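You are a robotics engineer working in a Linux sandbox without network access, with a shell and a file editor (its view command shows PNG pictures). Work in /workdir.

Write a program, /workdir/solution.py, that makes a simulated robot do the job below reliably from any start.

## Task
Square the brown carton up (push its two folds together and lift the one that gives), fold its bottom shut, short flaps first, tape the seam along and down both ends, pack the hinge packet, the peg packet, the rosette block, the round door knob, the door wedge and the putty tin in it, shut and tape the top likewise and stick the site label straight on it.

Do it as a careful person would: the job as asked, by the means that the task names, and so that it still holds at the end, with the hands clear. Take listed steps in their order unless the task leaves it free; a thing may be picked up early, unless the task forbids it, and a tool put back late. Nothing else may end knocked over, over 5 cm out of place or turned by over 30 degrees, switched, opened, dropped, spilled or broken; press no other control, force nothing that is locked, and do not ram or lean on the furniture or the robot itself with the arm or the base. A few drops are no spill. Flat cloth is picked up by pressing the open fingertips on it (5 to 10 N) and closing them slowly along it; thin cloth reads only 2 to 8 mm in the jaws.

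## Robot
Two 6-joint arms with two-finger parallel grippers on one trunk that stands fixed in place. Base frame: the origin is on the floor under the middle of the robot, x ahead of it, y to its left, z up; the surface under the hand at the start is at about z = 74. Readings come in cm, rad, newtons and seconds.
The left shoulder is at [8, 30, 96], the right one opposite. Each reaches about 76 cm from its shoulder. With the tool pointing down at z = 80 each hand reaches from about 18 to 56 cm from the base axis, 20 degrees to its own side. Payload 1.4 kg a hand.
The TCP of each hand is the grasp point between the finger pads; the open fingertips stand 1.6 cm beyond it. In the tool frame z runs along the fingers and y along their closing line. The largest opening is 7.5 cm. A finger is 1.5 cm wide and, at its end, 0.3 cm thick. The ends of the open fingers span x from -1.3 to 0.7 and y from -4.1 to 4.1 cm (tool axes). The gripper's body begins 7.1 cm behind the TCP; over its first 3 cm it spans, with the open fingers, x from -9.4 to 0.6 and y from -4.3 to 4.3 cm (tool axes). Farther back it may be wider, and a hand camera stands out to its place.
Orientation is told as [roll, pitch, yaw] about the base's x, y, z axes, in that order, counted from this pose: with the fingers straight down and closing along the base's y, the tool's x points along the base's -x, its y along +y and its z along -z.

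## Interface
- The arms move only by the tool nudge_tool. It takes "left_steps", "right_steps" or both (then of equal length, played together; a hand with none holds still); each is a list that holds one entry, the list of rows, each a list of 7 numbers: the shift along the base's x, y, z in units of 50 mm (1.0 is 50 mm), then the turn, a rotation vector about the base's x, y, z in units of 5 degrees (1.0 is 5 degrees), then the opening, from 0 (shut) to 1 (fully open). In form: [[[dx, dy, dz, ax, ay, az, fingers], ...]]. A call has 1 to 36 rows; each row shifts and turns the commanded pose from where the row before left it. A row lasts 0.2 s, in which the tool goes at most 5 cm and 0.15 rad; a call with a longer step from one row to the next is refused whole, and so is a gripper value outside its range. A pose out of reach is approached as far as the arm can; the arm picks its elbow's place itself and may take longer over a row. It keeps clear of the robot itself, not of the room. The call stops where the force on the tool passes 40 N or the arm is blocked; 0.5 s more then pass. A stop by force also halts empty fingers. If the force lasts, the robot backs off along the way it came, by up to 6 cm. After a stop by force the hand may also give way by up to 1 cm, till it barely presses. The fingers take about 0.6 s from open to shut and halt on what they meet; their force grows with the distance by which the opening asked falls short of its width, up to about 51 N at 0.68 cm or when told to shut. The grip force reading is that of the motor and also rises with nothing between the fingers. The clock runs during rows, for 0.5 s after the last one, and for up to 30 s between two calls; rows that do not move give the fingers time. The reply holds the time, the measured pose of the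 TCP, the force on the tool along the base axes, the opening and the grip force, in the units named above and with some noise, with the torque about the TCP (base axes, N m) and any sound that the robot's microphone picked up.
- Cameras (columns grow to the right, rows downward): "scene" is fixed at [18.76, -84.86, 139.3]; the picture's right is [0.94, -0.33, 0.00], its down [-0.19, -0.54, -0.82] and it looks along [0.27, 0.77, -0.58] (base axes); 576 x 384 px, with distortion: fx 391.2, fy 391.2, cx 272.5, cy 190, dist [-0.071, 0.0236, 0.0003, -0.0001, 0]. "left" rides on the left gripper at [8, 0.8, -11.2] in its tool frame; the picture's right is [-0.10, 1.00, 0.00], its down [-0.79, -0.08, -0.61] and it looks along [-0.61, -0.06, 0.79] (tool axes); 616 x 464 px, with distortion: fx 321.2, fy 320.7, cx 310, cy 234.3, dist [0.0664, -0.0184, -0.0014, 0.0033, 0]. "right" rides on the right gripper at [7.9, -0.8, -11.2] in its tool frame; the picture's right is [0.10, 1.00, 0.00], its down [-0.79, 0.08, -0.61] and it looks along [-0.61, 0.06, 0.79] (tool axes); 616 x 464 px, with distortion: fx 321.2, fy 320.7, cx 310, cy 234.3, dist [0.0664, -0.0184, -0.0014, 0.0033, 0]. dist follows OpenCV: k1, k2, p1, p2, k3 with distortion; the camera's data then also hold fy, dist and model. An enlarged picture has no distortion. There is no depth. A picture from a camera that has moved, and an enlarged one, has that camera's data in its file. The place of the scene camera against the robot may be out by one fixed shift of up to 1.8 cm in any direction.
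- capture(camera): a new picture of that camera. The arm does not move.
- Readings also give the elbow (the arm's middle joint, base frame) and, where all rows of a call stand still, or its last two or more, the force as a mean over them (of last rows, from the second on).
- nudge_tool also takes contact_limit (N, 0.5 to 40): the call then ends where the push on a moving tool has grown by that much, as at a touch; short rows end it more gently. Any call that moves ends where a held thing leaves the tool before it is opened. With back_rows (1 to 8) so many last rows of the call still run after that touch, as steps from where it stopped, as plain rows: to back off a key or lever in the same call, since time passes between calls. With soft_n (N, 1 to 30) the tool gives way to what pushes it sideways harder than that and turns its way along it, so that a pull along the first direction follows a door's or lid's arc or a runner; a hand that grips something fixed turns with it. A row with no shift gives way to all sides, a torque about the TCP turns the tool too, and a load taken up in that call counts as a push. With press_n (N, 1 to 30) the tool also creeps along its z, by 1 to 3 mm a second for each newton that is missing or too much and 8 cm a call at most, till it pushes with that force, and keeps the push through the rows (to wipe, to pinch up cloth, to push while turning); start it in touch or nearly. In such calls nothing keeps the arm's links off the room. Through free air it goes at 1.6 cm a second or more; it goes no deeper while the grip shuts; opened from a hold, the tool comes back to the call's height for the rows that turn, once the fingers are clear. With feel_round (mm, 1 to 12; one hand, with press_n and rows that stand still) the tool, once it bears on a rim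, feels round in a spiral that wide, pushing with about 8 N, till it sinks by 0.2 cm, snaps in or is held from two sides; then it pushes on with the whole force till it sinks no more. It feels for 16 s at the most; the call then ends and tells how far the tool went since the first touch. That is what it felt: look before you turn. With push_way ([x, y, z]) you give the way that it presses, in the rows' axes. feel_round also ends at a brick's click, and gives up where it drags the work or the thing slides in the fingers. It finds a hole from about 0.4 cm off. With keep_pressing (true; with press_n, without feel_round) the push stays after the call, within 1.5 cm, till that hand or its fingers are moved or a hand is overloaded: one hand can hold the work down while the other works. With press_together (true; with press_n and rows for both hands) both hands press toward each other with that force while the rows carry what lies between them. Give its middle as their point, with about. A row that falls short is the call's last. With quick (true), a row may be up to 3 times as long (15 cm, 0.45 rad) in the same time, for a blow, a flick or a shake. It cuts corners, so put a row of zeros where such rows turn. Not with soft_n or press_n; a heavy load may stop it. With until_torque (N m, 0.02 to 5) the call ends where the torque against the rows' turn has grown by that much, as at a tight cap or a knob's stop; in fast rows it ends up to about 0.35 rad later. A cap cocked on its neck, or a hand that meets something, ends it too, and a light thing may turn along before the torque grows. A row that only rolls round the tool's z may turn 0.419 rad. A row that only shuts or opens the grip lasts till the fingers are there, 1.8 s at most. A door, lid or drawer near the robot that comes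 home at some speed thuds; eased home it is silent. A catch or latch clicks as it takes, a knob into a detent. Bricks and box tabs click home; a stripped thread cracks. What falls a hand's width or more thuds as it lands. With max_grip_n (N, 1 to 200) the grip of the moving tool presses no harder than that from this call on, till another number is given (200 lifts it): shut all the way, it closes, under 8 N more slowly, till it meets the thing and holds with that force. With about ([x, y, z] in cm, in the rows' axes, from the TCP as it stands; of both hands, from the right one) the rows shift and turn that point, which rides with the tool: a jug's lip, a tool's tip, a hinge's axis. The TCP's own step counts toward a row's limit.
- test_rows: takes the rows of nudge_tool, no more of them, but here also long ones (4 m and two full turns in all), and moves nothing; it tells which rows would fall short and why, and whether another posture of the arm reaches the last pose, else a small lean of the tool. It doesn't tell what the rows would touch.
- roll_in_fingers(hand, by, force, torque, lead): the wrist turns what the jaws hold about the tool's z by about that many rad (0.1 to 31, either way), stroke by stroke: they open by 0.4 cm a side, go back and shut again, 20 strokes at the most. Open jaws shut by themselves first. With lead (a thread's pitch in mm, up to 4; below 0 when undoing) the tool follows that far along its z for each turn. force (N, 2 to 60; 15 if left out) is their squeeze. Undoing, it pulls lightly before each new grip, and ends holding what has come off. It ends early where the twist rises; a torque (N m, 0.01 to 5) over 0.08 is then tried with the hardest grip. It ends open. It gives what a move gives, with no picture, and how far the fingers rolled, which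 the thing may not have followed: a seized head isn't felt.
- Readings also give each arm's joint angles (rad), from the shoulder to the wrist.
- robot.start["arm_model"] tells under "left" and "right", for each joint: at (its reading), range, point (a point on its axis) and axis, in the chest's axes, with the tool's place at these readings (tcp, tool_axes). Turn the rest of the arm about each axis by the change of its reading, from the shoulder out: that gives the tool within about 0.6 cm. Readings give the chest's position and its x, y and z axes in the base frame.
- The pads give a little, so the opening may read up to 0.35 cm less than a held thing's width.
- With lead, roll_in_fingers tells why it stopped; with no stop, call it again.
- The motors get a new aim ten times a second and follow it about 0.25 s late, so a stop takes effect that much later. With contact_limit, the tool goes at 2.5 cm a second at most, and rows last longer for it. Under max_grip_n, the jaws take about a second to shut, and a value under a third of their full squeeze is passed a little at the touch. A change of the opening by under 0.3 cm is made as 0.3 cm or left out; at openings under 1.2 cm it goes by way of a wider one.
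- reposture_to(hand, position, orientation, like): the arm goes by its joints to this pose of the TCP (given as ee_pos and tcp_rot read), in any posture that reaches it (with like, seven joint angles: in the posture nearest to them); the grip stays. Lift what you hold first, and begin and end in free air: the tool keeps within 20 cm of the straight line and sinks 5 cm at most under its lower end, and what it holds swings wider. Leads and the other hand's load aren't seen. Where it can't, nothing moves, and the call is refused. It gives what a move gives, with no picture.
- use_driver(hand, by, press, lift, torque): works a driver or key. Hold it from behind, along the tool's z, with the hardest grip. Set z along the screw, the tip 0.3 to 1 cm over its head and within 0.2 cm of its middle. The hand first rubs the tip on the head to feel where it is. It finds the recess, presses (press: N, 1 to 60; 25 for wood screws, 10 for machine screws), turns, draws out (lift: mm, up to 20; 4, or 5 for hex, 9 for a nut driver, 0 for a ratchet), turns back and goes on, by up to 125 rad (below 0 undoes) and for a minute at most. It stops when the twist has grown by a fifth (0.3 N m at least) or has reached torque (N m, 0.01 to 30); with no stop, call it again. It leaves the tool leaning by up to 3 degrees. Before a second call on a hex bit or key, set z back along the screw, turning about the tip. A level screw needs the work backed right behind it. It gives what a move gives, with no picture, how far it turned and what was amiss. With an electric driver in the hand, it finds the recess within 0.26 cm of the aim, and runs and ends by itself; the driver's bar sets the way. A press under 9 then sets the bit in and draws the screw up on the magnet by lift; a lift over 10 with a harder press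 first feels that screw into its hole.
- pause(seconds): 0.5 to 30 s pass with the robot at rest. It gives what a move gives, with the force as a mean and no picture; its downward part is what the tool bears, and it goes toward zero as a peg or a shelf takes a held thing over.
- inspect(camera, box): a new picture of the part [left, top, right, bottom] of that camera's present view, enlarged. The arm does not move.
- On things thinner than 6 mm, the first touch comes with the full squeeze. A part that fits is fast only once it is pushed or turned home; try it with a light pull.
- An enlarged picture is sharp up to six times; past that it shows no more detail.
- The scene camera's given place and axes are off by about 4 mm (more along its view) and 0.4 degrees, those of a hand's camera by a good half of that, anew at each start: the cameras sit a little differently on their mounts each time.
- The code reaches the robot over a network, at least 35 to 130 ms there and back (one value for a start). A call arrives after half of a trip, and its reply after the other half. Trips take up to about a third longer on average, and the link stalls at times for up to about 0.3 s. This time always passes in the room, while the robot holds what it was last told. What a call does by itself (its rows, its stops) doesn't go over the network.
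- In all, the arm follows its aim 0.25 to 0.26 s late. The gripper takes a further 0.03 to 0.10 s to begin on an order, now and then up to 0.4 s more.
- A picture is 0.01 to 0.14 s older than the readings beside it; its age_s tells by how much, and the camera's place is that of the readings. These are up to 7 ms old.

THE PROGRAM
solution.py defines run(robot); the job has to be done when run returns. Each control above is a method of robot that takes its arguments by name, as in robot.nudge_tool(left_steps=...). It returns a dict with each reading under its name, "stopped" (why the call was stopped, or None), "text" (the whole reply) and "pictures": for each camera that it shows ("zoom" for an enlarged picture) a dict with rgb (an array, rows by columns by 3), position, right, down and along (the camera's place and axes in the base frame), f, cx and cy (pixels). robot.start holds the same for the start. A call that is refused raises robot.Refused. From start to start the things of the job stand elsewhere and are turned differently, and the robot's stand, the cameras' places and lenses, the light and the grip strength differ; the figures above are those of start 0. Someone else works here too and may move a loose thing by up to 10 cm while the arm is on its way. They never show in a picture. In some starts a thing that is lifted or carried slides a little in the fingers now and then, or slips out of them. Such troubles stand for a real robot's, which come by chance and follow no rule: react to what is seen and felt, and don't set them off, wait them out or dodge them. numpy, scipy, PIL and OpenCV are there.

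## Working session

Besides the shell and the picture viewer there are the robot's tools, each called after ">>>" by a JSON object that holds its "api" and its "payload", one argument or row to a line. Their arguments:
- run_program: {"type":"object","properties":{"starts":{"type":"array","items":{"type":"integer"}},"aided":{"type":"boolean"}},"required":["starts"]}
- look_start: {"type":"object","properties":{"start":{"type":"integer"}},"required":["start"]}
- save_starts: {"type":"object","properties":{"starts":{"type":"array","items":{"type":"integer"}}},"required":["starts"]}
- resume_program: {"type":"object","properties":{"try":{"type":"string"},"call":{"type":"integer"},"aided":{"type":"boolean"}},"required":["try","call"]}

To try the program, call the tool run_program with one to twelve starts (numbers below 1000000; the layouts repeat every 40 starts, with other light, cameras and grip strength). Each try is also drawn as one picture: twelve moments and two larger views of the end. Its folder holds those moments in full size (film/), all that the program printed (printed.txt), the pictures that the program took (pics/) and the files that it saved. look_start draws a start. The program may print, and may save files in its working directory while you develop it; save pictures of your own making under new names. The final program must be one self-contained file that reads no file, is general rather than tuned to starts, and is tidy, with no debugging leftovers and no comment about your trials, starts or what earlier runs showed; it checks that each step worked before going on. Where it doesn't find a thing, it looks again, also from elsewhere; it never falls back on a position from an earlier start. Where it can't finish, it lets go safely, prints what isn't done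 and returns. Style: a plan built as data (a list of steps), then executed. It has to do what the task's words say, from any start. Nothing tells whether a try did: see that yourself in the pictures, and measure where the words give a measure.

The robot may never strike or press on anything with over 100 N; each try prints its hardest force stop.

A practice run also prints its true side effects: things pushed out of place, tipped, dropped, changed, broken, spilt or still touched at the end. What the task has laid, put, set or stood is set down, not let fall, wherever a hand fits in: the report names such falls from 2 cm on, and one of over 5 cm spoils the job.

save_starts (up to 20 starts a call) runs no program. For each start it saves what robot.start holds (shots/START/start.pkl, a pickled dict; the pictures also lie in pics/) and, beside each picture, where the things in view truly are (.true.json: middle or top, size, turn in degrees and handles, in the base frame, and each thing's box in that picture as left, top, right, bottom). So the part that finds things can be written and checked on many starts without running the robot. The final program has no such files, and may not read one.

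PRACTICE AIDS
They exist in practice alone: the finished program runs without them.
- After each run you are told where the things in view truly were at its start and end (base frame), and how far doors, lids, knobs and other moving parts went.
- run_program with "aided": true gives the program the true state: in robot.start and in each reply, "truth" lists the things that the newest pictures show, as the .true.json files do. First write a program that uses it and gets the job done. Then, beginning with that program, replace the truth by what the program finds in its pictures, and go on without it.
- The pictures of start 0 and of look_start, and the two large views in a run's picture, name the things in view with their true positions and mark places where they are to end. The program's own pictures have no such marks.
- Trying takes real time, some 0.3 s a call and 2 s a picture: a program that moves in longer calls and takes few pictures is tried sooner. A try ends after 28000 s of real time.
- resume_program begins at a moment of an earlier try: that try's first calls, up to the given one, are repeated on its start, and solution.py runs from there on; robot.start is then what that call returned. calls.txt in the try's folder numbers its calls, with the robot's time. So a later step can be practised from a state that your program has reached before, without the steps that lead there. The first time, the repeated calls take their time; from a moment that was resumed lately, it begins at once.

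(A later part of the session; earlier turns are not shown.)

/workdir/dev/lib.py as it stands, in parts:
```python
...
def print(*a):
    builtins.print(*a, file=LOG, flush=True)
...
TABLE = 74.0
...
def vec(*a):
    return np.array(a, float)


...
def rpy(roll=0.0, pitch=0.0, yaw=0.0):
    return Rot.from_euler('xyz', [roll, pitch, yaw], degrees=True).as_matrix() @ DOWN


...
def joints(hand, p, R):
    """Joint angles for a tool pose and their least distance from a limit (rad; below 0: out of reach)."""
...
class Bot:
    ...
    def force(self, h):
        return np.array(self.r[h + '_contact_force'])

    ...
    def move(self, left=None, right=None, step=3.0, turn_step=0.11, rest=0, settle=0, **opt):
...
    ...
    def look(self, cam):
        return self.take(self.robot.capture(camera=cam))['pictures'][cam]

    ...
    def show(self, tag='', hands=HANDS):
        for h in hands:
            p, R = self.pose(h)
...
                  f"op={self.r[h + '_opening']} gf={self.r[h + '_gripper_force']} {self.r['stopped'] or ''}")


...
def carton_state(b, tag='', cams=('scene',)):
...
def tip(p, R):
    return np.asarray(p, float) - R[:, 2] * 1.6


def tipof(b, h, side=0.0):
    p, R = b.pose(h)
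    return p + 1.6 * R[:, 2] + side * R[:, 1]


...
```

View /workdir/tmp/m.png

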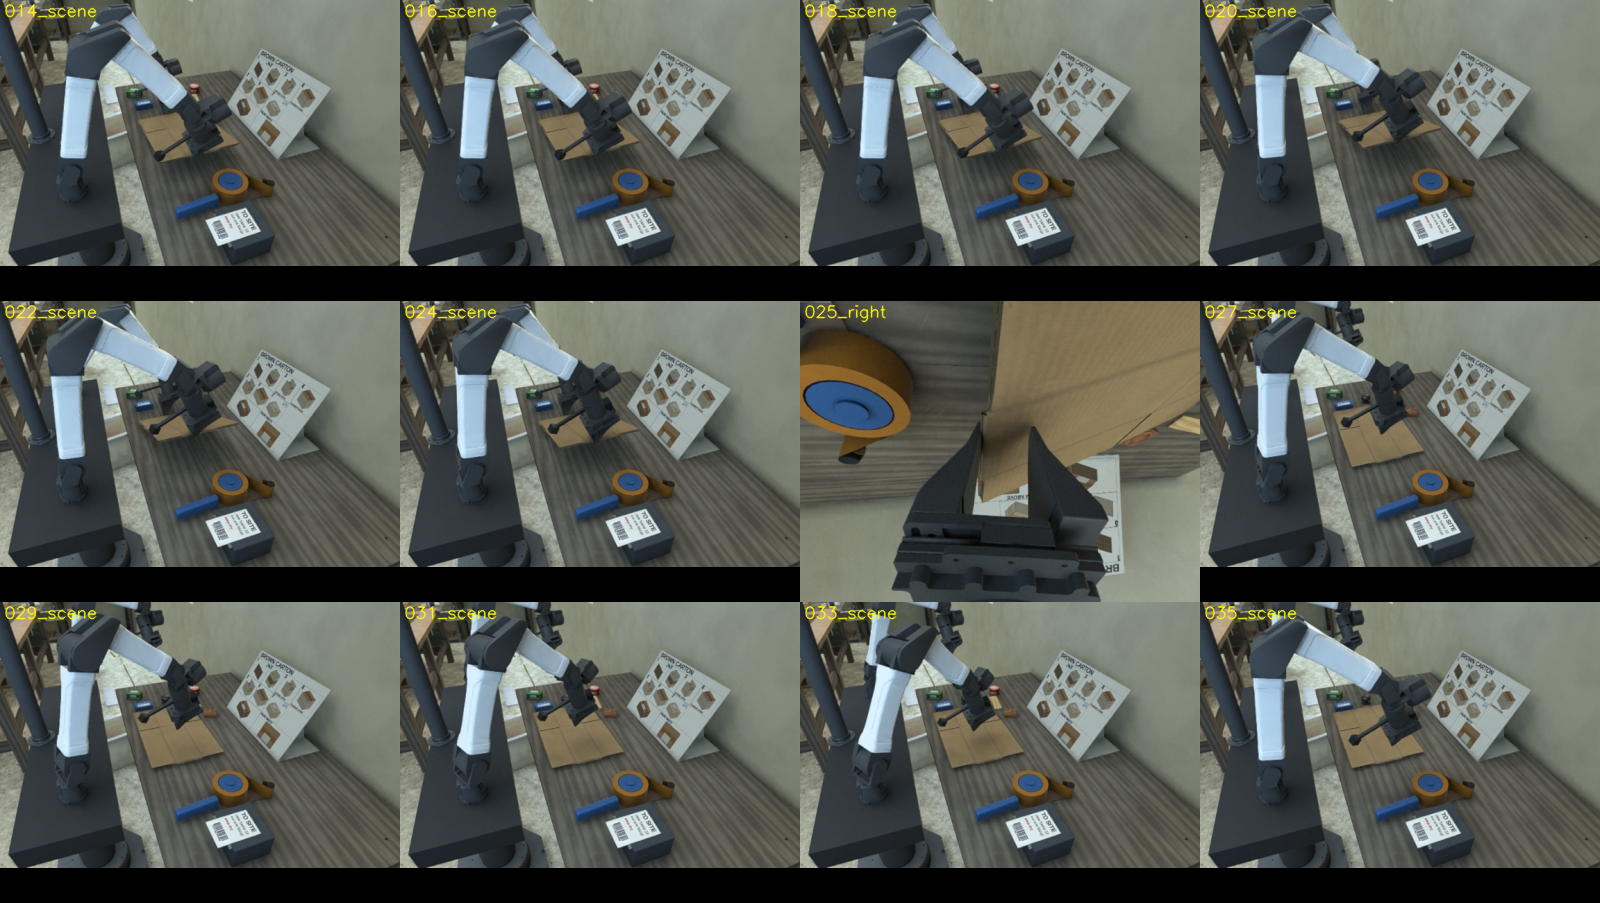

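```bash
cd /workdir; ls; wc dev/*; cat dev/lib.py
```

```text
__pycache__
dev
pics
runs
shots
solution.py
start0
tmp
   21    53  1010 dev/dv.py
   19    53   990 dev/e1.py
   32    70  1854 dev/e2.py
    2    10    60 dev/last.sh
  274  1588 11530 dev/lib.py
    2    15   108 dev/mk.sh
    3    42   243 dev/v.sh
  353  1831 15795 total
import time
import builtins
LOG = open('log.txt', 'w')
def print(*a):
    builtins.print(*a, file=LOG, flush=True)
import numpy as np
import cv2
from scipy.spatial.transform import Rotation as Rot
np.set_printoptions(precision=2, suppress=True, linewidth=160)

TABLE = 74.0
HANDS = ('left', 'right')
DOWN = np.diag([-1.0, 1.0, -1.0])
X, Y, Z = np.eye(3)


def vec(*a):
    return np.array(a, float)


def unit(v):
    v = np.asarray(v, float)
    return v / np.linalg.norm(v)


def turn(axis, deg):
    return Rot.from_rotvec(unit(axis) * np.radians(deg)).as_matrix()


def rpy(roll=0.0, pitch=0.0, yaw=0.0):
    return Rot.from_euler('xyz', [roll, pitch, yaw], degrees=True).as_matrix() @ DOWN


def frame(z, y):
    z = unit(z)
    x = unit(np.cross(y, z))
    return np.column_stack([x, np.cross(z, x), z])


def rotvec(R):
    return Rot.from_matrix(R).as_rotvec()


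LIMITS = np.array([[-2.58, 3.01], [-1.53, 2.05], [0.04, 3.05], [-1.535, 1.535], [0.04, 3.10], [-2.055, 2.055]])


def joints(hand, p, R):
    """Joint angles for a tool pose and their least distance from a limit (rad; below 0: out of reach)."""
    s = 1.0 if hand == 'left' else -1.0
    w = p - R @ vec(4.4, 0, 16.63) - vec(6, 30 * s, 96)
    az = np.arctan2(w[1], w[0])
    L = turn(Z, -np.degrees(az)) @ R
    side = np.arcsin(np.clip(L[1, 2], -1, 1))
    pitch = np.arctan2(-L[2, 2], L[0, 2])
    if pitch < -2.0:
        pitch += 2 * np.pi
    M = (turn(Y, np.degrees(pitch) - 90) @ turn(X, np.degrees(side))).T @ L @ DOWN
    roll = np.arctan2(M[1, 0], M[0, 0])
    r, h = np.hypot(w[0], w[1]) - 2 - 7.4 * np.cos(pitch), w[2] + 7.4 * np.sin(pitch)
    d, a, b = np.hypot(r, h), 26.4, np.hypot(24.5, 6.0)
    bend = np.arccos(np.clip((d * d - a * a - b * b) / (2 * a * b), -1, 1))
    q2 = np.arctan2(r, h) - np.arctan2(b * np.sin(bend), a + b * np.cos(bend))
    q3 = bend + np.arctan2(6.0, 24.5)
    q = vec(-s * az, q2, q3, pitch - q2 - q3 + np.pi / 2, np.pi / 2 + s * side, s * roll)
    margin = min(np.min(q - LIMITS[:, 0]), np.min(LIMITS[:, 1] - q), (a + b - d) / 5.0)
    return q, margin


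STIFF = vec(80, 80, 80, 20, 10, 10)
SLACK = vec(0.007, 0.020, 0.017, 0.017, 0.013, 0.013)


class Bot:
    def __init__(self, robot):
        self.robot = robot
        self.truth = {}
        self.take(robot.start)
        self.cmd, self.aim, self.way, self.bias, self.push = {}, {}, {}, {}, {}
        for h in HANDS:
            self.resync(h)
        self.grip = {h: min(1.0, self.r[h + '_opening'] / 7.5) for h in HANDS}

    def resync(self, h):
        self.cmd[h] = self.aim[h] = self.pose(h)
        self.way[h], self.bias[h], self.push[h] = np.zeros(6), np.zeros(6), np.zeros(3)

    def take(self, reply):
        if 'left_ee_pos' in reply:
            self.r = reply
            odd = [l for l in reply['text'].split('\n') if not l.startswith(('t:', 'left_', 'right_', 'chest', 'left joints allow', 'right joints allow'))]
            if odd:
                print('   !!', ' | '.join(odd)[:300], '|| stopped:', reply['stopped'])
        if reply.get('truth'):
            self.truth.update({t['name']: t for t in reply['truth']})
        return reply

    def pose(self, h):
        return np.array(self.r[h + '_ee_pos']), Rot.from_euler('xyz', self.r[h + '_tcp_rot']).as_matrix() @ DOWN

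    def force(self, h):
        return np.array(self.r[h + '_contact_force'])

    def send(self, goals, **opt):
        """Plays rows of (position, rotation, opening) for each hand; False if they were cut short."""
        rows = {h: [] for h in goals}
        last = {h: self.cmd[h] for h in goals}
        for k in range(len(next(iter(goals.values())))):
            d = {h: (g[k][0] - last[h][0], rotvec(g[k][1] @ last[h][1].T)) for h, g in goals.items()}
            n = max(int(max(np.linalg.norm(a) / 4.9, np.linalg.norm(b) / 0.147)) + 1 for a, b in d.values())
            for h, g in goals.items():
                rows[h] += [[float(v) for v in (*(d[h][0] / n / 5), *(np.degrees(d[h][1]) / n / 5), g[k][2])]] * n
                last[h] = g[k][:2]
        total = len(next(iter(rows.values())))
        size = int(np.ceil(total / np.ceil(total / 36)))
        for i in range(0, total, size):
            r = self.take(self.robot.nudge_tool(**{h + '_steps': [rr[i:i + size]] for h, rr in rows.items()}, **opt))
            for h in goals:
                self.grip[h] = rows[h][i:i + size][-1][6]
            if r['stopped'] or 'out of reach' in r['text']:
                for h in goals:
                    self.resync(h)
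                return False
        self.cmd.update(last)
        return True

    def command(self, h, q, push=None):
        p, R, P, A = chain(h, q)
        load = np.cross(A, (p + 1.2 * R[:, 2] - P) / 100) @ (self.push[h] if push is None else push) / STIFF
        return chain(h, q + SLACK * self.way[h] + self.bias[h] + load)[:2]

    def move(self, left=None, right=None, step=3.0, turn_step=0.11, rest=0, settle=0, **opt):
        """Straight legs through waypoints (position, rotation, opening, push); None keeps a value."""
        ways = {h: w for h, w in (('left', left), ('right', right)) if w is not None}
        goals = {h: [] for h in ways}
        now = {h: (*self.aim[h], self.grip[h], self.push[h]) for h in ways}
        q = {h: joints(h, *self.aim[h])[0] for h in ways}
        for k in range(max(len(w) for w in ways.values())):
            to = {h: [old if k >= len(w) or i >= len(w[k]) or w[k][i] is None else w[k][i] for i, old in enumerate(now[h])]
                  for h, w in ways.items()}
            d = {h: (to[h][0] - now[h][0], rotvec(to[h][1] @ now[h][1].T)) for h in ways}
            n = max(int(max(np.linalg.norm(a) / step, np.linalg.norm(b) / turn_step) - 1e-6) + 1 for a, b in d.values())
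            n = max(n, *(int(np.linalg.norm(to[h][3] - now[h][3]) / 2.5) + 1 for h in ways))
            for h in ways:
                for i in range(1, n + 1):
                    p, R = now[h][0] + d[h][0] * i / n, Rot.from_rotvec(d[h][1] * i / n).as_matrix() @ now[h][1]
                    q2, margin = joints(h, p, R)
                    if margin < 0:
                        print('   !! margin', h, round(margin, 2), p, q2)
                    self.way[h] = np.clip(self.way[h] + (q2 - q[h]) / 0.002, -1, 1)
                    q[h] = q2
                    goals[h].append((*self.command(h, q2, now[h][3] + (to[h][3] - now[h][3]) * i / n), to[h][2]))
            now = to
        for h in ways:
            goals[h] += [goals[h][-1]] * rest
            self.aim[h], self.push[h] = (np.asarray(now[h][0], float), now[h][1]), now[h][3]
        ok = self.send(goals, **opt)
        for _ in range(settle if ok else 0):
            if not self.settle(list(ways)):
                break
        return ok

    def settle(self, hands, tol=0.12):
        goals = {}
        for h in hands:
            p, R = self.pose(h)
            if np.linalg.norm(p - self.aim[h][0]) < tol and np.linalg.norm(rotvec(R @ self.aim[h][1].T)) < 0.02:
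                continue
            q = joints(h, *self.aim[h])[0]
            want = q - joints(h, p, R)[0]
            act = np.abs(want) > 0.0015
            self.bias[h] = self.bias[h] + act * want * np.where(want * self.way[h] > 0, 0.9, 0.4)
            self.way[h] = np.where(act, np.sign(want), self.way[h])
            goals[h] = [(*self.command(h, q), self.grip[h])] * 2
        return bool(goals) and self.send(goals)

    def go(self, h, *way, **opt):
        return self.move(**{h: list(way)}, **opt)

    def look(self, cam):
        return self.take(self.robot.capture(camera=cam))['pictures'][cam]

    def zoom(self, cam, box):
        return self.take(self.robot.inspect(camera=cam, box=[int(v) for v in box]))['pictures']['zoom']

    def show(self, tag='', hands=HANDS):
        for h in hands:
            p, R = self.pose(h)
            print(f"[{tag}] t={self.r['t']:.1f} {h[0]} p={p} dp={p - self.aim[h][0]} dR={np.degrees(rotvec(R @ self.aim[h][1].T)).round(1)} F={self.force(h)} "
                  f"op={self.r[h + '_opening']} gf={self.r[h + '_gripper_force']} {self.r['stopped'] or ''}")


def cam_pose(target, direction, dist, up_yaw=0.0):
    """Tool pose at which the hand camera looks at target along direction from dist."""
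    a = unit(direction)
    right = unit(np.cross(Z, a)) if abs(a[2]) < 0.98 else turn(Z, up_yaw) @ Y
    C = np.column_stack([right, np.cross(a, right), a])
    T = np.column_stack([vec(0, 1, 0), vec(-0.79, 0, -0.613), vec(-0.613, 0, 0.79)])
    R = Rot.from_matrix(C @ T.T).as_matrix()
    return np.asarray(target, float) - a * dist - R @ vec(8, 0, -11.2), R


def project(pic, pts):
    d = np.asarray(pts, float) - np.asarray(pic['position'])
    depth = d @ np.asarray(pic['along'])
    depth = np.where(depth > 0.5, depth, np.nan)
    x, y = d @ np.asarray(pic['right']) / depth, d @ np.asarray(pic['down']) / depth
    if pic.get('dist') is not None:
        k1, k2, p1, p2, k3 = pic['dist']
        r = x * x + y * y
        r = np.where(r < 2.0, r, np.nan)
        g = 1 + r * (k1 + r * (k2 + r * k3))
        x, y = x * g + 2 * p1 * x * y + p2 * (r + 2 * x * x), y * g + p1 * (r + 2 * y * y) + 2 * p2 * x * y
    return np.stack([pic['f'] * x + pic['cx'], pic.get('fy', pic['f']) * y + pic['cy']], -1)


def rays(pic, px):
    px = np.asarray(px, float)
    K = np.array([[pic['f'], 0, pic['cx']], [0, pic.get('fy', pic['f']), pic['cy']], [0, 0, 1.0]])
    n = cv2.undistortPoints(px.reshape(-1, 1, 2), K, np.asarray(pic.get('dist', np.zeros(5)), float)).reshape(px.shape)
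    return n[..., :1] * np.asarray(pic['right']) + n[..., 1:] * np.asarray(pic['down']) + np.asarray(pic['along'])


def on_level(pic, px, z):
    d, o = rays(pic, px), np.asarray(pic['position'])
    return o + d * (z - o[2]) / d[..., 2:]


def unwarp(pic, origin, du, dv, nu, nv, img=None):
    u, v = np.meshgrid(np.arange(nu), np.arange(nv))
    px = np.nan_to_num(project(pic, origin + u[..., None] * du + v[..., None] * dv), nan=-9).astype(np.float32)
    return cv2.remap(pic['rgb'] if img is None else img, px[..., 0], px[..., 1], cv2.INTER_LINEAR)


def carton_state(b, tag='', cams=('scene',)):
    b.truth = {}
    for c in cams:
        b.look(c)
    T = b.truth
    c = T.get('brown carton')
    s = f"<{tag}> " + (f"c={c['centre']} yaw={c['yaw']} tilt={c['tilt']} sz={c['size']} " if c else '')
    c = T.get('brown carton inside')
    s += f"in={c['top']},{c['yaw']} " if c else ''
    s += ' '.join(''.join(w[0] for w in n.split()[2:]) + f"={t['now']:.0f}" for n, t in sorted(T.items()) if 'now' in t)
    print(s)


def chain(hand, q):
    """Tool pose, and each joint's point and axis, at the joint angles q."""
    s = 1.0 if hand == 'left' else -1.0
    axes = [-s * Z, Y, Y, Y, s * X, s * Z]
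    links = [vec(6, 30 * s, 96), vec(2, 0, 0), vec(0, 0, 26.4), vec(24.5, 0, 6.0), vec(0, 0, -7.4), vec(0, 0, 0)]
    p, R, P, A = np.zeros(3), np.eye(3), [], []
    for link, axis, angle in zip(links, axes, q - vec(0, 0, 1, 1, 1, 0) * np.pi / 2):
        p = p + R @ link
        P.append(p)
        A.append(R @ axis)
        R = R @ Rot.from_rotvec(axis * angle).as_matrix()
    R = R @ DOWN
    return p + R @ vec(4.4, 0, 16.63), R, np.array(P), np.array(A)


def tip(p, R):
    return np.asarray(p, float) - R[:, 2] * 1.6


def tipof(b, h, side=0.0):
    p, R = b.pose(h)
    return p + 1.6 * R[:, 2] + side * R[:, 1]


def dump(b, **extra):
    import pickle
    pickle.dump(dict(cmd=b.cmd, aim=b.aim, way=b.way, bias=b.bias, push=b.push, grip=b.grip, **extra), open('state.pkl', 'wb'))
```

```bash
cd /workdir; cat dev/e2.py; cat dev/mk.sh dev/v.sh dev/last.sh dev/dv.py; ls runs; ls start0/pics
```

```text
def run(robot):
    b=Bot(robot)
    RL=rpy(-30,-15,0); RR=rpy(25,-25,0); w=3.4
    def fork(p,R=RR): return tip(p,R)+R[:,1]*w/2
    low=lambda: tipof(b,'right',-w/2)
    b.move(left=[(tip((43,17,80),RL),RL,0)],right=[(fork((42,-26.2,88)),RR,w/7.5),(fork((42,-26.2,80)),)])
    b.move(left=[(tip((43,16.7,73.7),RL),)],right=[(fork((42,-26.2,73.9)),)],step=1,rest=1); b.show('down')
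    zr=low()[2]; print(zr)
    b.move(right=[(fork((42,-26.2,zr+.35)),),(fork((42,-23,zr+.35)),)],step=0.5); b.show('touch')
    b.look('right')
    yc=low()[1]
    b.move(right=[(fork((42,yc,zr+.35)),None,None,vec(0,5,0)),(fork((42,yc+.6,zr+7)),)],step=1); b.show('lift',['right'])
    carton_state(b,'lift')
    for F in (10,14,18,22,26,30):
        b.move(right=[(None,None,None,vec(0,F,F*0.17))],left=[(None,None,None,vec(0,-F*0.8,0))]); b.show(f'F{F}')
        carton_state(b,f'F{F}')
        if low()[1]>yc+2.2: break
    yb=yc+16.5
    def arc(a,r,yb): return vec(42,yb-r*np.cos(np.radians(a)),zr+r*np.sin(np.radians(a)))
    b.move(right=[(fork(arc(50,16,yb)),None,None,vec(0,3,0))],left=[(None,None,None,vec(0,0,0))]); b.show('50')
    carton_state(b,'50')
    b.move(left=[(tip((43,16.5,74.8),RL),),(tip((43,9,74.8),RL),)],right=[(None,),(fork(arc(75,15.5,yb-7)),)],step=1); yb-=7; b.show('75')
    carton_state(b,'75')
    b.move(right=[(fork(arc(92,15.5,yb)),None,None,vec(0,2,-8))],step=1); b.show('92')
    carton_state(b,'92'); b.look('right')
    b.move(left=[(tip((43,16,80),RL),),(tip((40,32,95),RL),)]); b.show('lfree')
    carton_state(b,'lfree')
    for a in (110,130,150):
        b.move(right=[(fork(arc(a,15.5,yb)),None,None,vec(0,1,-6 if a<120 else -3))],step=1); b.show(f'a{a}',['right'])
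        carton_state(b,f'a{a}')
    b.move(right=[(fork(arc(a,16,yb)),None,None,vec(0,0,0)) for a in (130,110,90,70,60)],step=1.5)
    carton_state(b,'rel')
#!/bin/bash
cd /workdir; cat dev/lib.py "$@" > solution.py; python3 -m py_compile solution.py && echo built
#!/bin/bash
# v.sh cols width n : show log and the last n pictures of the last run
cd /workdir; d=$(dev/last.sh); cat $d/log.txt | cut -c1-220; tail -5 $d/printed.txt; python3 tmp/mont.py $1 $2 $(ls $d/pics/*.png | grep -v '/000_' | tail -$3)
#!/bin/bash
ls -d /workdir/runs/* | tail -${1:-1} | head -1
import sys,json,glob,os,pickle
sys.path.insert(0,'/workdir/dev'); sys.path.insert(0,'/workdir/tmp')
from lib import *
from builtins import print
from mont import mont
def load(f):
    p=json.load(open(f[:-4]+'.json')); p['rgb']=cv2.imread(f)[...,::-1].copy()
    for k in ('position','right','down','along'): p[k]=np.array(p[k])
    return p
def grid(im,res,u0,v0,step=1,lab=2):
    im=np.ascontiguousarray(im[...,::-1])
    o=im.copy()
    for k in range(-200,200,step):
        x=int(round((k-u0)/res)); y=int(round((v0-k)/res))
        if 0<=x<im.shape[1]:
            cv2.line(o,(x,0),(x,im.shape[0]),(0,255,0),1)
            if k%lab==0: cv2.putText(im,str(k),(x+1,10),0,0.35,(0,255,255),1); cv2.putText(o,str(k),(x+1,10),0,0.35,(0,255,255),1)
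        if 0<=y<im.shape[0]:
            cv2.line(o,(0,y),(im.shape[1],y),(0,255,0),1)
            if k%lab==0: cv2.putText(im,str(k),(1,y-1),0,0.35,(0,255,255),1); cv2.putText(o,str(k),(1,y-1),0,0.35,(0,255,255),1)
    return cv2.addWeighted(im,0.75,o,0.25,0)
002_start1
003_start0
004_start0
005_start0
006_start0
007_start0
008_start0
009_start0
010_start0
010_start1
011_start0
012_start0
013_start0
000_left.json
000_left.png
000_right.json
000_right.png
000_scene.json
000_scene.png
```

View /workdir/start0/pics/000_scene.png

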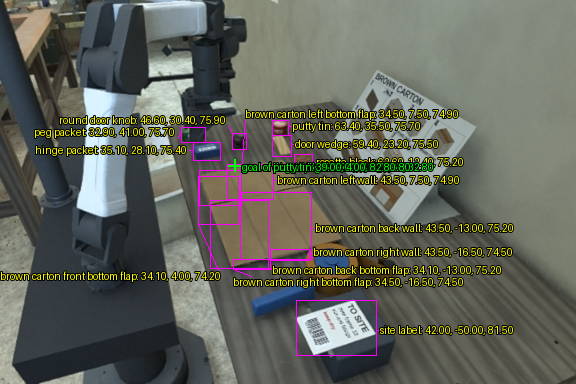

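```bash
cd /workdir; cat runs/012_start0/log.txt | cut -c1-220; ls runs/012_start0 runs/012_start0/pics; cat runs/013_start0/log.txt | cut -c1-220
```

```text
[down] t=5.4 l p=[42.26 17.63 75.73] dp=[-0.38  0.13  0.69] dR=[0.2 0.6 0.5] F=[-0.5  3.2  8.1] op=0.0 gf=39.4 
[down] t=5.4 r p=[ 40.76 -27.17  75.59] dp=[-0.6  -0.12  0.53] dR=[0.6 1.  0.1] F=[-2.8 -3.  10.3] op=0.0 gf=38.8 
[touch] t=7.8 l p=[42.25 17.64 75.74] dp=[-0.39  0.14  0.7 ] dR=[0.1 0.6 0.5] F=[-1.5  2.5  8.6] op=0.0 gf=39.4 
[touch] t=7.8 r p=[ 41.26 -24.32  75.89] dp=[-0.1  -0.77 -0.05] dR=[-1.2  0.2 -0.7] F=[ 1.6 -2.5  0.8] op=0.0 gf=39.3 
<touch> c=[43.6, 5.1, 74.2] yaw=-90.0 tilt=0 sz=[24.0, 10.1, 0.4] bbf=0 bw=178 lbf=0 ltf=0 lw=2 rbf=-0 rw=2
[a5] t=9.2 r p=[ 41.51 -24.12  76.82] dp=[ 0.15 -1.32 -0.39] dR=[-2.8  0.1 -1.4] F=[-0.3 -3.8 -1.5] op=0.0 gf=39.2 
<a5> c=[43.6, 5.1, 74.4] yaw=-90.0 tilt=1 sz=[24.0, 10.1, 0.4] bbf=0 bw=178 lbf=0 ltf=0 lw=2 rbf=-0 rw=2
[a10] t=10.3 r p=[ 41.53 -24.07  78.12] dp=[ 0.17 -1.44 -0.4 ] dR=[-3.   0.  -1.6] F=[ 0.2 -3.5 -2.6] op=0.0 gf=39.5 
<a10> c=[43.6, 5.1, 74.8] yaw=-90.0 tilt=3 sz=[24.0, 10.1, 0.4] bbf=0 bw=178 lbf=0 ltf=0 lw=2 rbf=-0 rw=2
[a20] t=11.6 r p=[ 41.77 -23.73  80.77] dp=[ 0.41 -1.79 -0.31] dR=[-3.6 -0.5 -2. ] F=[-1.5 -5.  -2.2] op=0.0 gf=39.8 
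<a20> c=[43.7, 5.2, 75.6] yaw=-89.0 tilt=7 sz=[24.0, 10.1, 0.4] in=[39.2, 6.1, 84.2],-89.0 bw=178 lbf=0 ltf=0 lw=2 rbf=-0 rw=2
[a35] t=13.1 r p=[ 41.84 -22.97  84.1 ] dp=[ 0.48 -2.86 -0.5 ] dR=[-5.9 -0.6 -2.9] F=[-0.7 -6.7 -0.3] op=0.0 gf=39.4 
<a35> c=[43.7, 5.4, 76.5] yaw=-89.0 tilt=11 sz=[24.0, 10.1, 0.4] in=[39.2, 7.0, 85.0],-89.0 bbf=0 bw=178 lbf=0 ltf=0 lw=2 rbf=-0 rw=2
[a50] t=14.7 r p=[ 42.01 -22.09  86.35] dp=[ 0.65 -5.11 -0.64] dR=[-10.5  -1.1  -4.8] F=[  0.  -12.1  -0.1] op=0.0 gf=39.6 
<a50> c=[43.8, 5.5, 77.1] yaw=-89.0 tilt=14 sz=[24.0, 10.1, 0.4] in=[39.3, 7.5, 85.5],-89.0 bbf=0 bw=178 lbf=0 ltf=0 lw=2 rbf=-0 rw=2
[a70] t=16.8 r p=[ 42.38 -20.88  88.57] dp=[ 1.02 -8.26 -0.94] dR=[-16.7  -1.6  -7.9] F=[ -0.8 -19.3   3.3] op=0.0 gf=38.9 
<a70> c=[43.9, 5.8, 77.8] yaw=-88.0 tilt=17 sz=[24.0, 10.1, 0.4] in=[39.4, 8.2, 86.1],-88.0 bbf=0 bw=178 lbf=0 ltf=0 lw=2 rbf=-0 rw=2
[a90] t=18.6 r p=[ 43.04 -19.56  89.76] dp=[  1.68 -11.9   -0.63] dR=[-23.8  -2.6 -10.1] F=[ -3.1 -23.9   6.5] op=0.0 gf=38.9 
<a90> c=[44.3, 5.8, 75.6] yaw=-88.0 tilt=7 sz=[24.0, 10.1, 0.4] in=[39.7, 6.6, 84.2],-88.0 bbf=-0 bw=148 lbf=0 ltf=0 lw=32 rbf=-0 rw=32
[a105] t=20.1 r p=[41.56 -5.12 89.56] dp=[ 0.2  -1.22 -0.33] dR=[-2.1 -0.  -0.9] F=[-3.2 -5.8  0. ] op=0.0 gf=38.9 
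<a105> c=[44.4, 5.8, 74.3] yaw=-89.0 tilt=1 sz=[24.0, 10.1, 0.4] bbf=0 bw=85 lbf=-0 ltf=-0 lw=95 rbf=0 rtf=-0 rw=95
<rel> c=[43.9, 5.8, 74.2] yaw=-92.0 tilt=0 sz=[24.0, 10.1, 0.4] in=[39.4, 6.0, 82.8],-92.0 bbf=-0 bw=152 fbf=0 lbf=-0 ltf=-0 lw=28 rw=28
<rel5> c=[43.9, 5.8, 74.2] yaw=-92.0 tilt=0 sz=[24.0, 10.1, 0.4] in=[39.4, 6.0, 82.8],-92.0 bbf=-0 bw=152 fbf=0 lbf=-0 ltf=-0 lw=28 rw=28
runs/012_start0:
calls.txt
film
film.png
log.txt
pics
printed.txt
solution.py

runs/012_start0/pics:
000_left.json
000_left.png
000_right.json
000_right.png
000_scene.json
000_scene.png
005_left.json
005_left.png
006_right.json
006_right.png
007_scene.json
007_scene.png
009_scene.json
009_scene.png
011_scene.json
011_scene.png
013_scene.json
013_scene.png
015_scene.json
015_scene.png
017_scene.json
017_scene.png
019_scene.json
019_scene.png
021_scene.json
021_scene.png
023_scene.json
023_scene.png
025_scene.json
025_scene.png
028_scene.json
028_scene.png
[down] t=5.4 l p=[42.29 17.61 75.74] dp=[-0.35  0.11  0.7 ] dR=[0.1 0.5 0.3] F=[-0.7  3.3  7.8] op=0.0 gf=39.4 
[down] t=5.4 r p=[ 40.54 -25.51  76.3 ] dp=[-0.54 -0.17  0.43] dR=[ 0.4  1.2 -0.2] F=[-2.5 -2.7  9.6] op=3.43 gf=0.1 
74.31117709848114
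[touch] t=7.8 l p=[42.28 17.62 75.74] dp=[-0.36  0.12  0.7 ] dR=[-0.   0.6  0.5] F=[-1.   2.5  9.1] op=0.0 gf=39.2 
[touch] t=7.8 r p=[ 40.95 -22.72  76.55] dp=[-0.13 -0.58 -0.08] dR=[-0.7  0.3 -1. ] F=[ 2.5 -3.   0.3] op=3.45 gf=0.4 
[lift] t=10.5 r p=[ 41.29 -21.98  83.32] dp=[0.21 0.18 0.04] dR=[ 0.2 -0.3 -0.2] F=[ 0.1 -4.2 -2.6] op=3.49 gf=1.9 
<lift> c=[43.6, 5.2, 76.1] yaw=-90.0 tilt=9 sz=[24.0, 10.1, 0.4] in=[39.2, 6.6, 84.7],-90.0 bbf=0 bw=178 lbf=0 ltf=0 lw=2 rbf=-0 rw=2
[F10] t=12.2 l p=[42.23 17.34 75.81] dp=[-0.41 -0.16  0.77] dR=[-0.5  0.9  0.6] F=[-2.9 10.7  8.6] op=0.0 gf=39.1 
[F10] t=12.2 r p=[ 41.41 -21.67  83.95] dp=[0.33 0.49 0.67] dR=[ 0.8 -0.4 -0.4] F=[ 0.1 -6.8 -1. ] op=3.5 gf=3.2 
<F10> c=[43.7, 5.3, 76.3] yaw=-89.0 tilt=10 sz=[24.0, 10.1, 0.4] in=[39.2, 6.8, 84.8],-89.0 bbf=0 bw=178 lbf=0 ltf=0 lw=2 rbf=-0 rw=2
[F14] t=13.3 l p=[42.22 17.24 75.86] dp=[-0.42 -0.26  0.82] dR=[-0.6  0.9  0.5] F=[-1.6 14.3  8.7] op=0.0 gf=39.1 
[F14] t=13.3 r p=[ 41.54 -21.51  84.27] dp=[0.46 0.65 0.99] dR=[ 1.2 -0.9 -0.4] F=[  0.3 -11.9   0.2] op=3.54 gf=4.5 
<F14> c=[43.7, 5.3, 76.4] yaw=-89.0 tilt=11 sz=[24.0, 10.1, 0.4] in=[39.3, 6.8, 84.9],-89.0 bbf=0 bw=178 lbf=0 ltf=0 lw=2 rbf=-0 rw=2
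[F18] t=14.4 l p=[42.2  17.15 75.86] dp=[-0.44 -0.35  0.82] dR=[-0.8  0.9  0.5] F=[-2.9 15.7  9.4] op=0.0 gf=38.8 
[F18] t=14.4 r p=[ 41.85 -21.28  84.68] dp=[0.77 0.88 1.4 ] dR=[ 1.7 -1.5 -0.2] F=[ -0.5 -14.3   0.4] op=3.55 gf=5.9 
<F18> c=[43.8, 5.3, 76.5] yaw=-89.0 tilt=11 sz=[24.0, 10.1, 0.4] in=[39.3, 6.9, 85.0],-89.0 bbf=0 bw=178 lbf=0 ltf=0 lw=2 rbf=-0 rw=2
[F22] t=15.5 l p=[42.18 17.02 75.88] dp=[-0.46 -0.48  0.84] dR=[-0.9  0.9  0.5] F=[-2.1 19.6  8.8] op=0.0 gf=38.8 
[F22] t=15.5 r p=[ 42.14 -21.01  85.27] dp=[1.06 1.15 1.99] dR=[ 2.4 -2.4 -0.1] F=[  0.6 -18.4   1.3] op=3.59 gf=7.1 
<F22> c=[44.0, 5.4, 76.7] yaw=-88.0 tilt=12 sz=[24.0, 10.1, 0.4] in=[39.4, 7.0, 85.2],-88.0 bbf=0 bw=178 lbf=0 ltf=0 lw=2 rbf=-0 rw=2
[F26] t=16.6 l p=[42.18 16.95 75.9 ] dp=[-0.46 -0.55  0.86] dR=[-1.1  1.   0.4] F=[-3.6 22.   8.1] op=0.0 gf=39.3 
[F26] t=16.6 r p=[ 43.14 -20.63  86.25] dp=[2.06 1.53 2.97] dR=[ 3.5 -4.8  0.3] F=[  1.3 -20.2   2.2] op=3.6 gf=8.3 
<F26> c=[44.3, 5.5, 77.0] yaw=-86.0 tilt=14 sz=[24.0, 10.1, 0.4] in=[39.7, 7.2, 85.4],-86.0 bbf=0 bw=178 lbf=0 ltf=0 lw=2 rbf=-0 rw=2
[50] t=19.3 l p=[42.3  17.61 75.75] dp=[-0.34  0.11  0.71] dR=[-0.3  1.   1.1] F=[-1.9  3.5  8.8] op=0.0 gf=39.0 
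[50] t=19.3 r p=[ 43.04 -19.56  88.95] dp=[ 1.96 -3.01  0.42] dR=[-4.9 -3.8 -4.1] F=[ -0.1 -11.    0.7] op=3.54 gf=4.5 
<50> c=[44.2, 5.7, 77.9] yaw=-87.0 tilt=18 sz=[24.0, 10.1, 0.4] in=[39.6, 8.1, 86.1],-87.0 bbf=0 bw=178 lbf=0 ltf=0 lw=2 rbf=-0 rw=2
[75] t=22.1 l p=[42.42 16.51 75.84] dp=[-0.22  6.71 -0.3 ] dR=[11.8  2.9  4.8] F=[-5.3 20.3 19.5] op=0.0 gf=38.8 
[75] t=22.1 r p=[ 42.11 -19.02  91.34] dp=[ 1.03 -1.75  0.09] dR=[-3.2 -2.  -2.5] F=[ 0.  -5.6 -0.9] op=3.49 gf=2.6 
<75> c=[43.9, 5.9, 78.6] yaw=-88.0 tilt=22 sz=[24.0, 10.1, 0.4] in=[39.4, 9.0, 86.6],-88.0 bbf=0 bw=178 lbf=0 ltf=0 lw=2 rbf=-0 rw=2
[92] t=23.9 l p=[42.43 16.51 75.83] dp=[-0.21  6.71 -0.31] dR=[12.4  2.8  5. ] F=[-5.6 20.3 18.8] op=0.0 gf=39.6 
[92] t=23.9 r p=[ 42.27 -18.94  89.06] dp=[ 1.19 -6.22 -2.71] dR=[-13.4  -0.7  -6.9] F=[ -2.4 -15.8   3.8] op=3.57 gf=6.0 
<92> c=[44.0, 5.7, 78.0] yaw=-88.0 tilt=18 sz=[24.0, 10.1, 0.4] in=[39.4, 8.3, 86.2],-88.0 bbf=0 bw=178 lbf=0 ltf=0 lw=2 rbf=-0 rw=2
   !! heard: thud || stopped: None
[lfree] t=27.2 l p=[40.01 33.05 96.28] dp=[ 0.37  0.25 -0.06] dR=[ 0.5 -1.   0.8] F=[-2.5 -0.7 -1. ] op=0.0 gf=39.1 
[lfree] t=27.2 r p=[ 39.81 -13.4   89.16] dp=[-1.27 -0.68 -2.61] dR=[-3.4  4.3 -0.3] F=[-2.2 -1.1  0.3] op=3.43 gf=0.1 
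<lfree> c=[42.8, 13.5, 74.2] yaw=-90.0 tilt=0 sz=[24.0, 10.1, 0.4] in=[38.4, 13.5, 82.8],-90.0 bbf=-0 btf=0 bw=178 rbf=1 rtf=0 rw=2
[a110] t=28.9 r p=[39.67 -8.63 88.51] dp=[-1.41 -0.67 -2.33] dR=[-2.6  4.1  0.4] F=[-2.2 -1.6 -0.2] op=3.43 gf=0.1 
<a110> c=[42.8, 13.5, 74.2] yaw=-90.0 tilt=0 sz=[24.0, 10.1, 0.4] in=[38.4, 13.5, 82.8],-90.0 bbf=-0 btf=0 bw=178 lw=2 rbf=1 rtf=0 rw=2
[a130] t=30.8 r p=[40.13 -3.5  86.85] dp=[-0.95 -0.2  -1.3 ] dR=[-1.4  2.2  0.3] F=[-3.2 -1.   0.2] op=3.43 gf=0.0 
<a130> c=[42.8, 13.5, 74.2] yaw=-90.0 tilt=0 sz=[24.0, 10.1, 0.4] in=[38.4, 13.5, 82.8],-90.0 bbf=-0 btf=0 bw=178 fbf=1 rbf=1 rtf=0 rw=2
[a150] t=32.7 r p=[40.14 -0.23 82.79] dp=[-0.94 -0.39 -1.24] dR=[-1.3  2.2  0.4] F=[-3.5 -2.4  0.2] op=3.43 gf=0.1 
<a150> c=[42.8, 13.5, 74.2] yaw=-90.0 tilt=0 sz=[24.0, 10.1, 0.4] in=[38.4, 13.5, 82.8],-90.0 bbf=-0 btf=0 bw=178 fbf=1 rbf=1 rtf=0 rw=2
<rel> c=[42.8, 13.5, 74.2] yaw=-90.0 tilt=0 sz=[24.0, 10.1, 0.4] in=[38.4, 13.5, 82.8],-90.0 bbf=-0 btf=0 bw=178 rbf=1 rtf=0 rw=2
```

```bash
cd /workdir; python3 - <<'E'
import re
s=open('dev/lib.py').read()
s=s.replace("STIFF = vec(80, 80, 80, 20, 10, 10)","STIFF = vec(80, 80, 80, 40, 10, 10)")
s=s.replace("""f"={t['now']:.0f}" for""","""f"={t['now']:.1f}" for""")
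s=s.replace("""        self.cmd.update(last)
        return True
""","""        self.cmd.update(last)
        for h in goals:
            builtins.print(h, *joints(h, *self.cmd[h])[0].round(4), *self.r[h + '_joint angles'], *self.force(h), *self.r[h + '_moment'], *self.way[h].round(2), file=REC, flush=True)
        return True
""")
s=s.replace("def print(*a):","REC = open('rec.txt', 'w')\ndef print(*a):")
s+='''

def flat_frame(b):
    b.look('scene')
    c = b.truth['brown carton']
    a = np.radians(c['yaw'])
    return vec(*c['centre'][:2], TABLE), vec(np.cos(a), np.sin(a), 0), vec(-np.sin(a), np.cos(a), 0), c['yaw'] + 90


def theta(b):
    b.look('scene')
    T = b.truth
    return 180 - T['brown carton back wall']['now']
'''
open('dev/lib.py','w').write(s)
E
cat > dev/e3.py <<'E'
def run(robot):
    b=Bot(robot)
    for rl,rr,lift in ((-45,45,1.5),(-17,17,1.5),(-45,10,1.5),(-17,45,1.5),(-5,5,1.5)):
        c,e,n,yaw=flat_frame(b)
        print('=== config',rl,rr,lift,c,yaw)
        RL=rpy(rl,0,yaw); RR=rpy(rr,-25,yaw)
        pl=c-12.7*e; pr=c+30.0*e-n*1.0
        b.move(left=[(tip(pl+6*Z,RL),RL,0)],right=[(tip(pr+12*Z,RR),RR,0),(tip(pr+6*Z,RR),)])
        b.move(left=[(tip(pl-.2*Z,RL),)],right=[(tip(pr-.1*Z,RR),)],step=1,rest=1); b.show('down')
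        zr=tipof(b,'right')[2]-TABLE
        pr=pr+Z*(zr+.35)
        b.move(right=[(tip(pr,RR),),(tip(pr-2.5*e,RR),)],step=0.5); b.show('touch')
        b.look('right'); b.look('left')
        s0=tipof(b,'right')@e
        pr=pr+e*(s0-pr@e)
        b.move(right=[(tip(pr,RR),None,None,-5*e),(tip(pr+lift*Z,RR),)],step=0.5)
        for F in (10,15,20,25,30):
            b.move(right=[(None,None,None,-e*F)],left=[(None,None,None,e*F*0.8)],rest=1); 
            th=theta(b); print('F',F,'th',round(th,1),'tilt',b.truth['brown carton']['tilt'],b.force('left'),b.force('right'),tipof(b,'right'))
            if th>8: break
        b.show('end')
        b.move(right=[(tip(pr+lift*Z,RR),None,None,-4*e),(tip(pr,RR),),(tip(pr+.8*e,RR),None,None,0*e),(tip(pr+.8*e+8*Z,RR),)],left=[(None,None,None,0*e),(None,),(tip(pl+1*Z,RL),),(tip(pl+8*Z,RL),)],step=1.5)
        carton_state(b,'after')
E
dev/mk.sh dev/e3.py
```

```text
built
```

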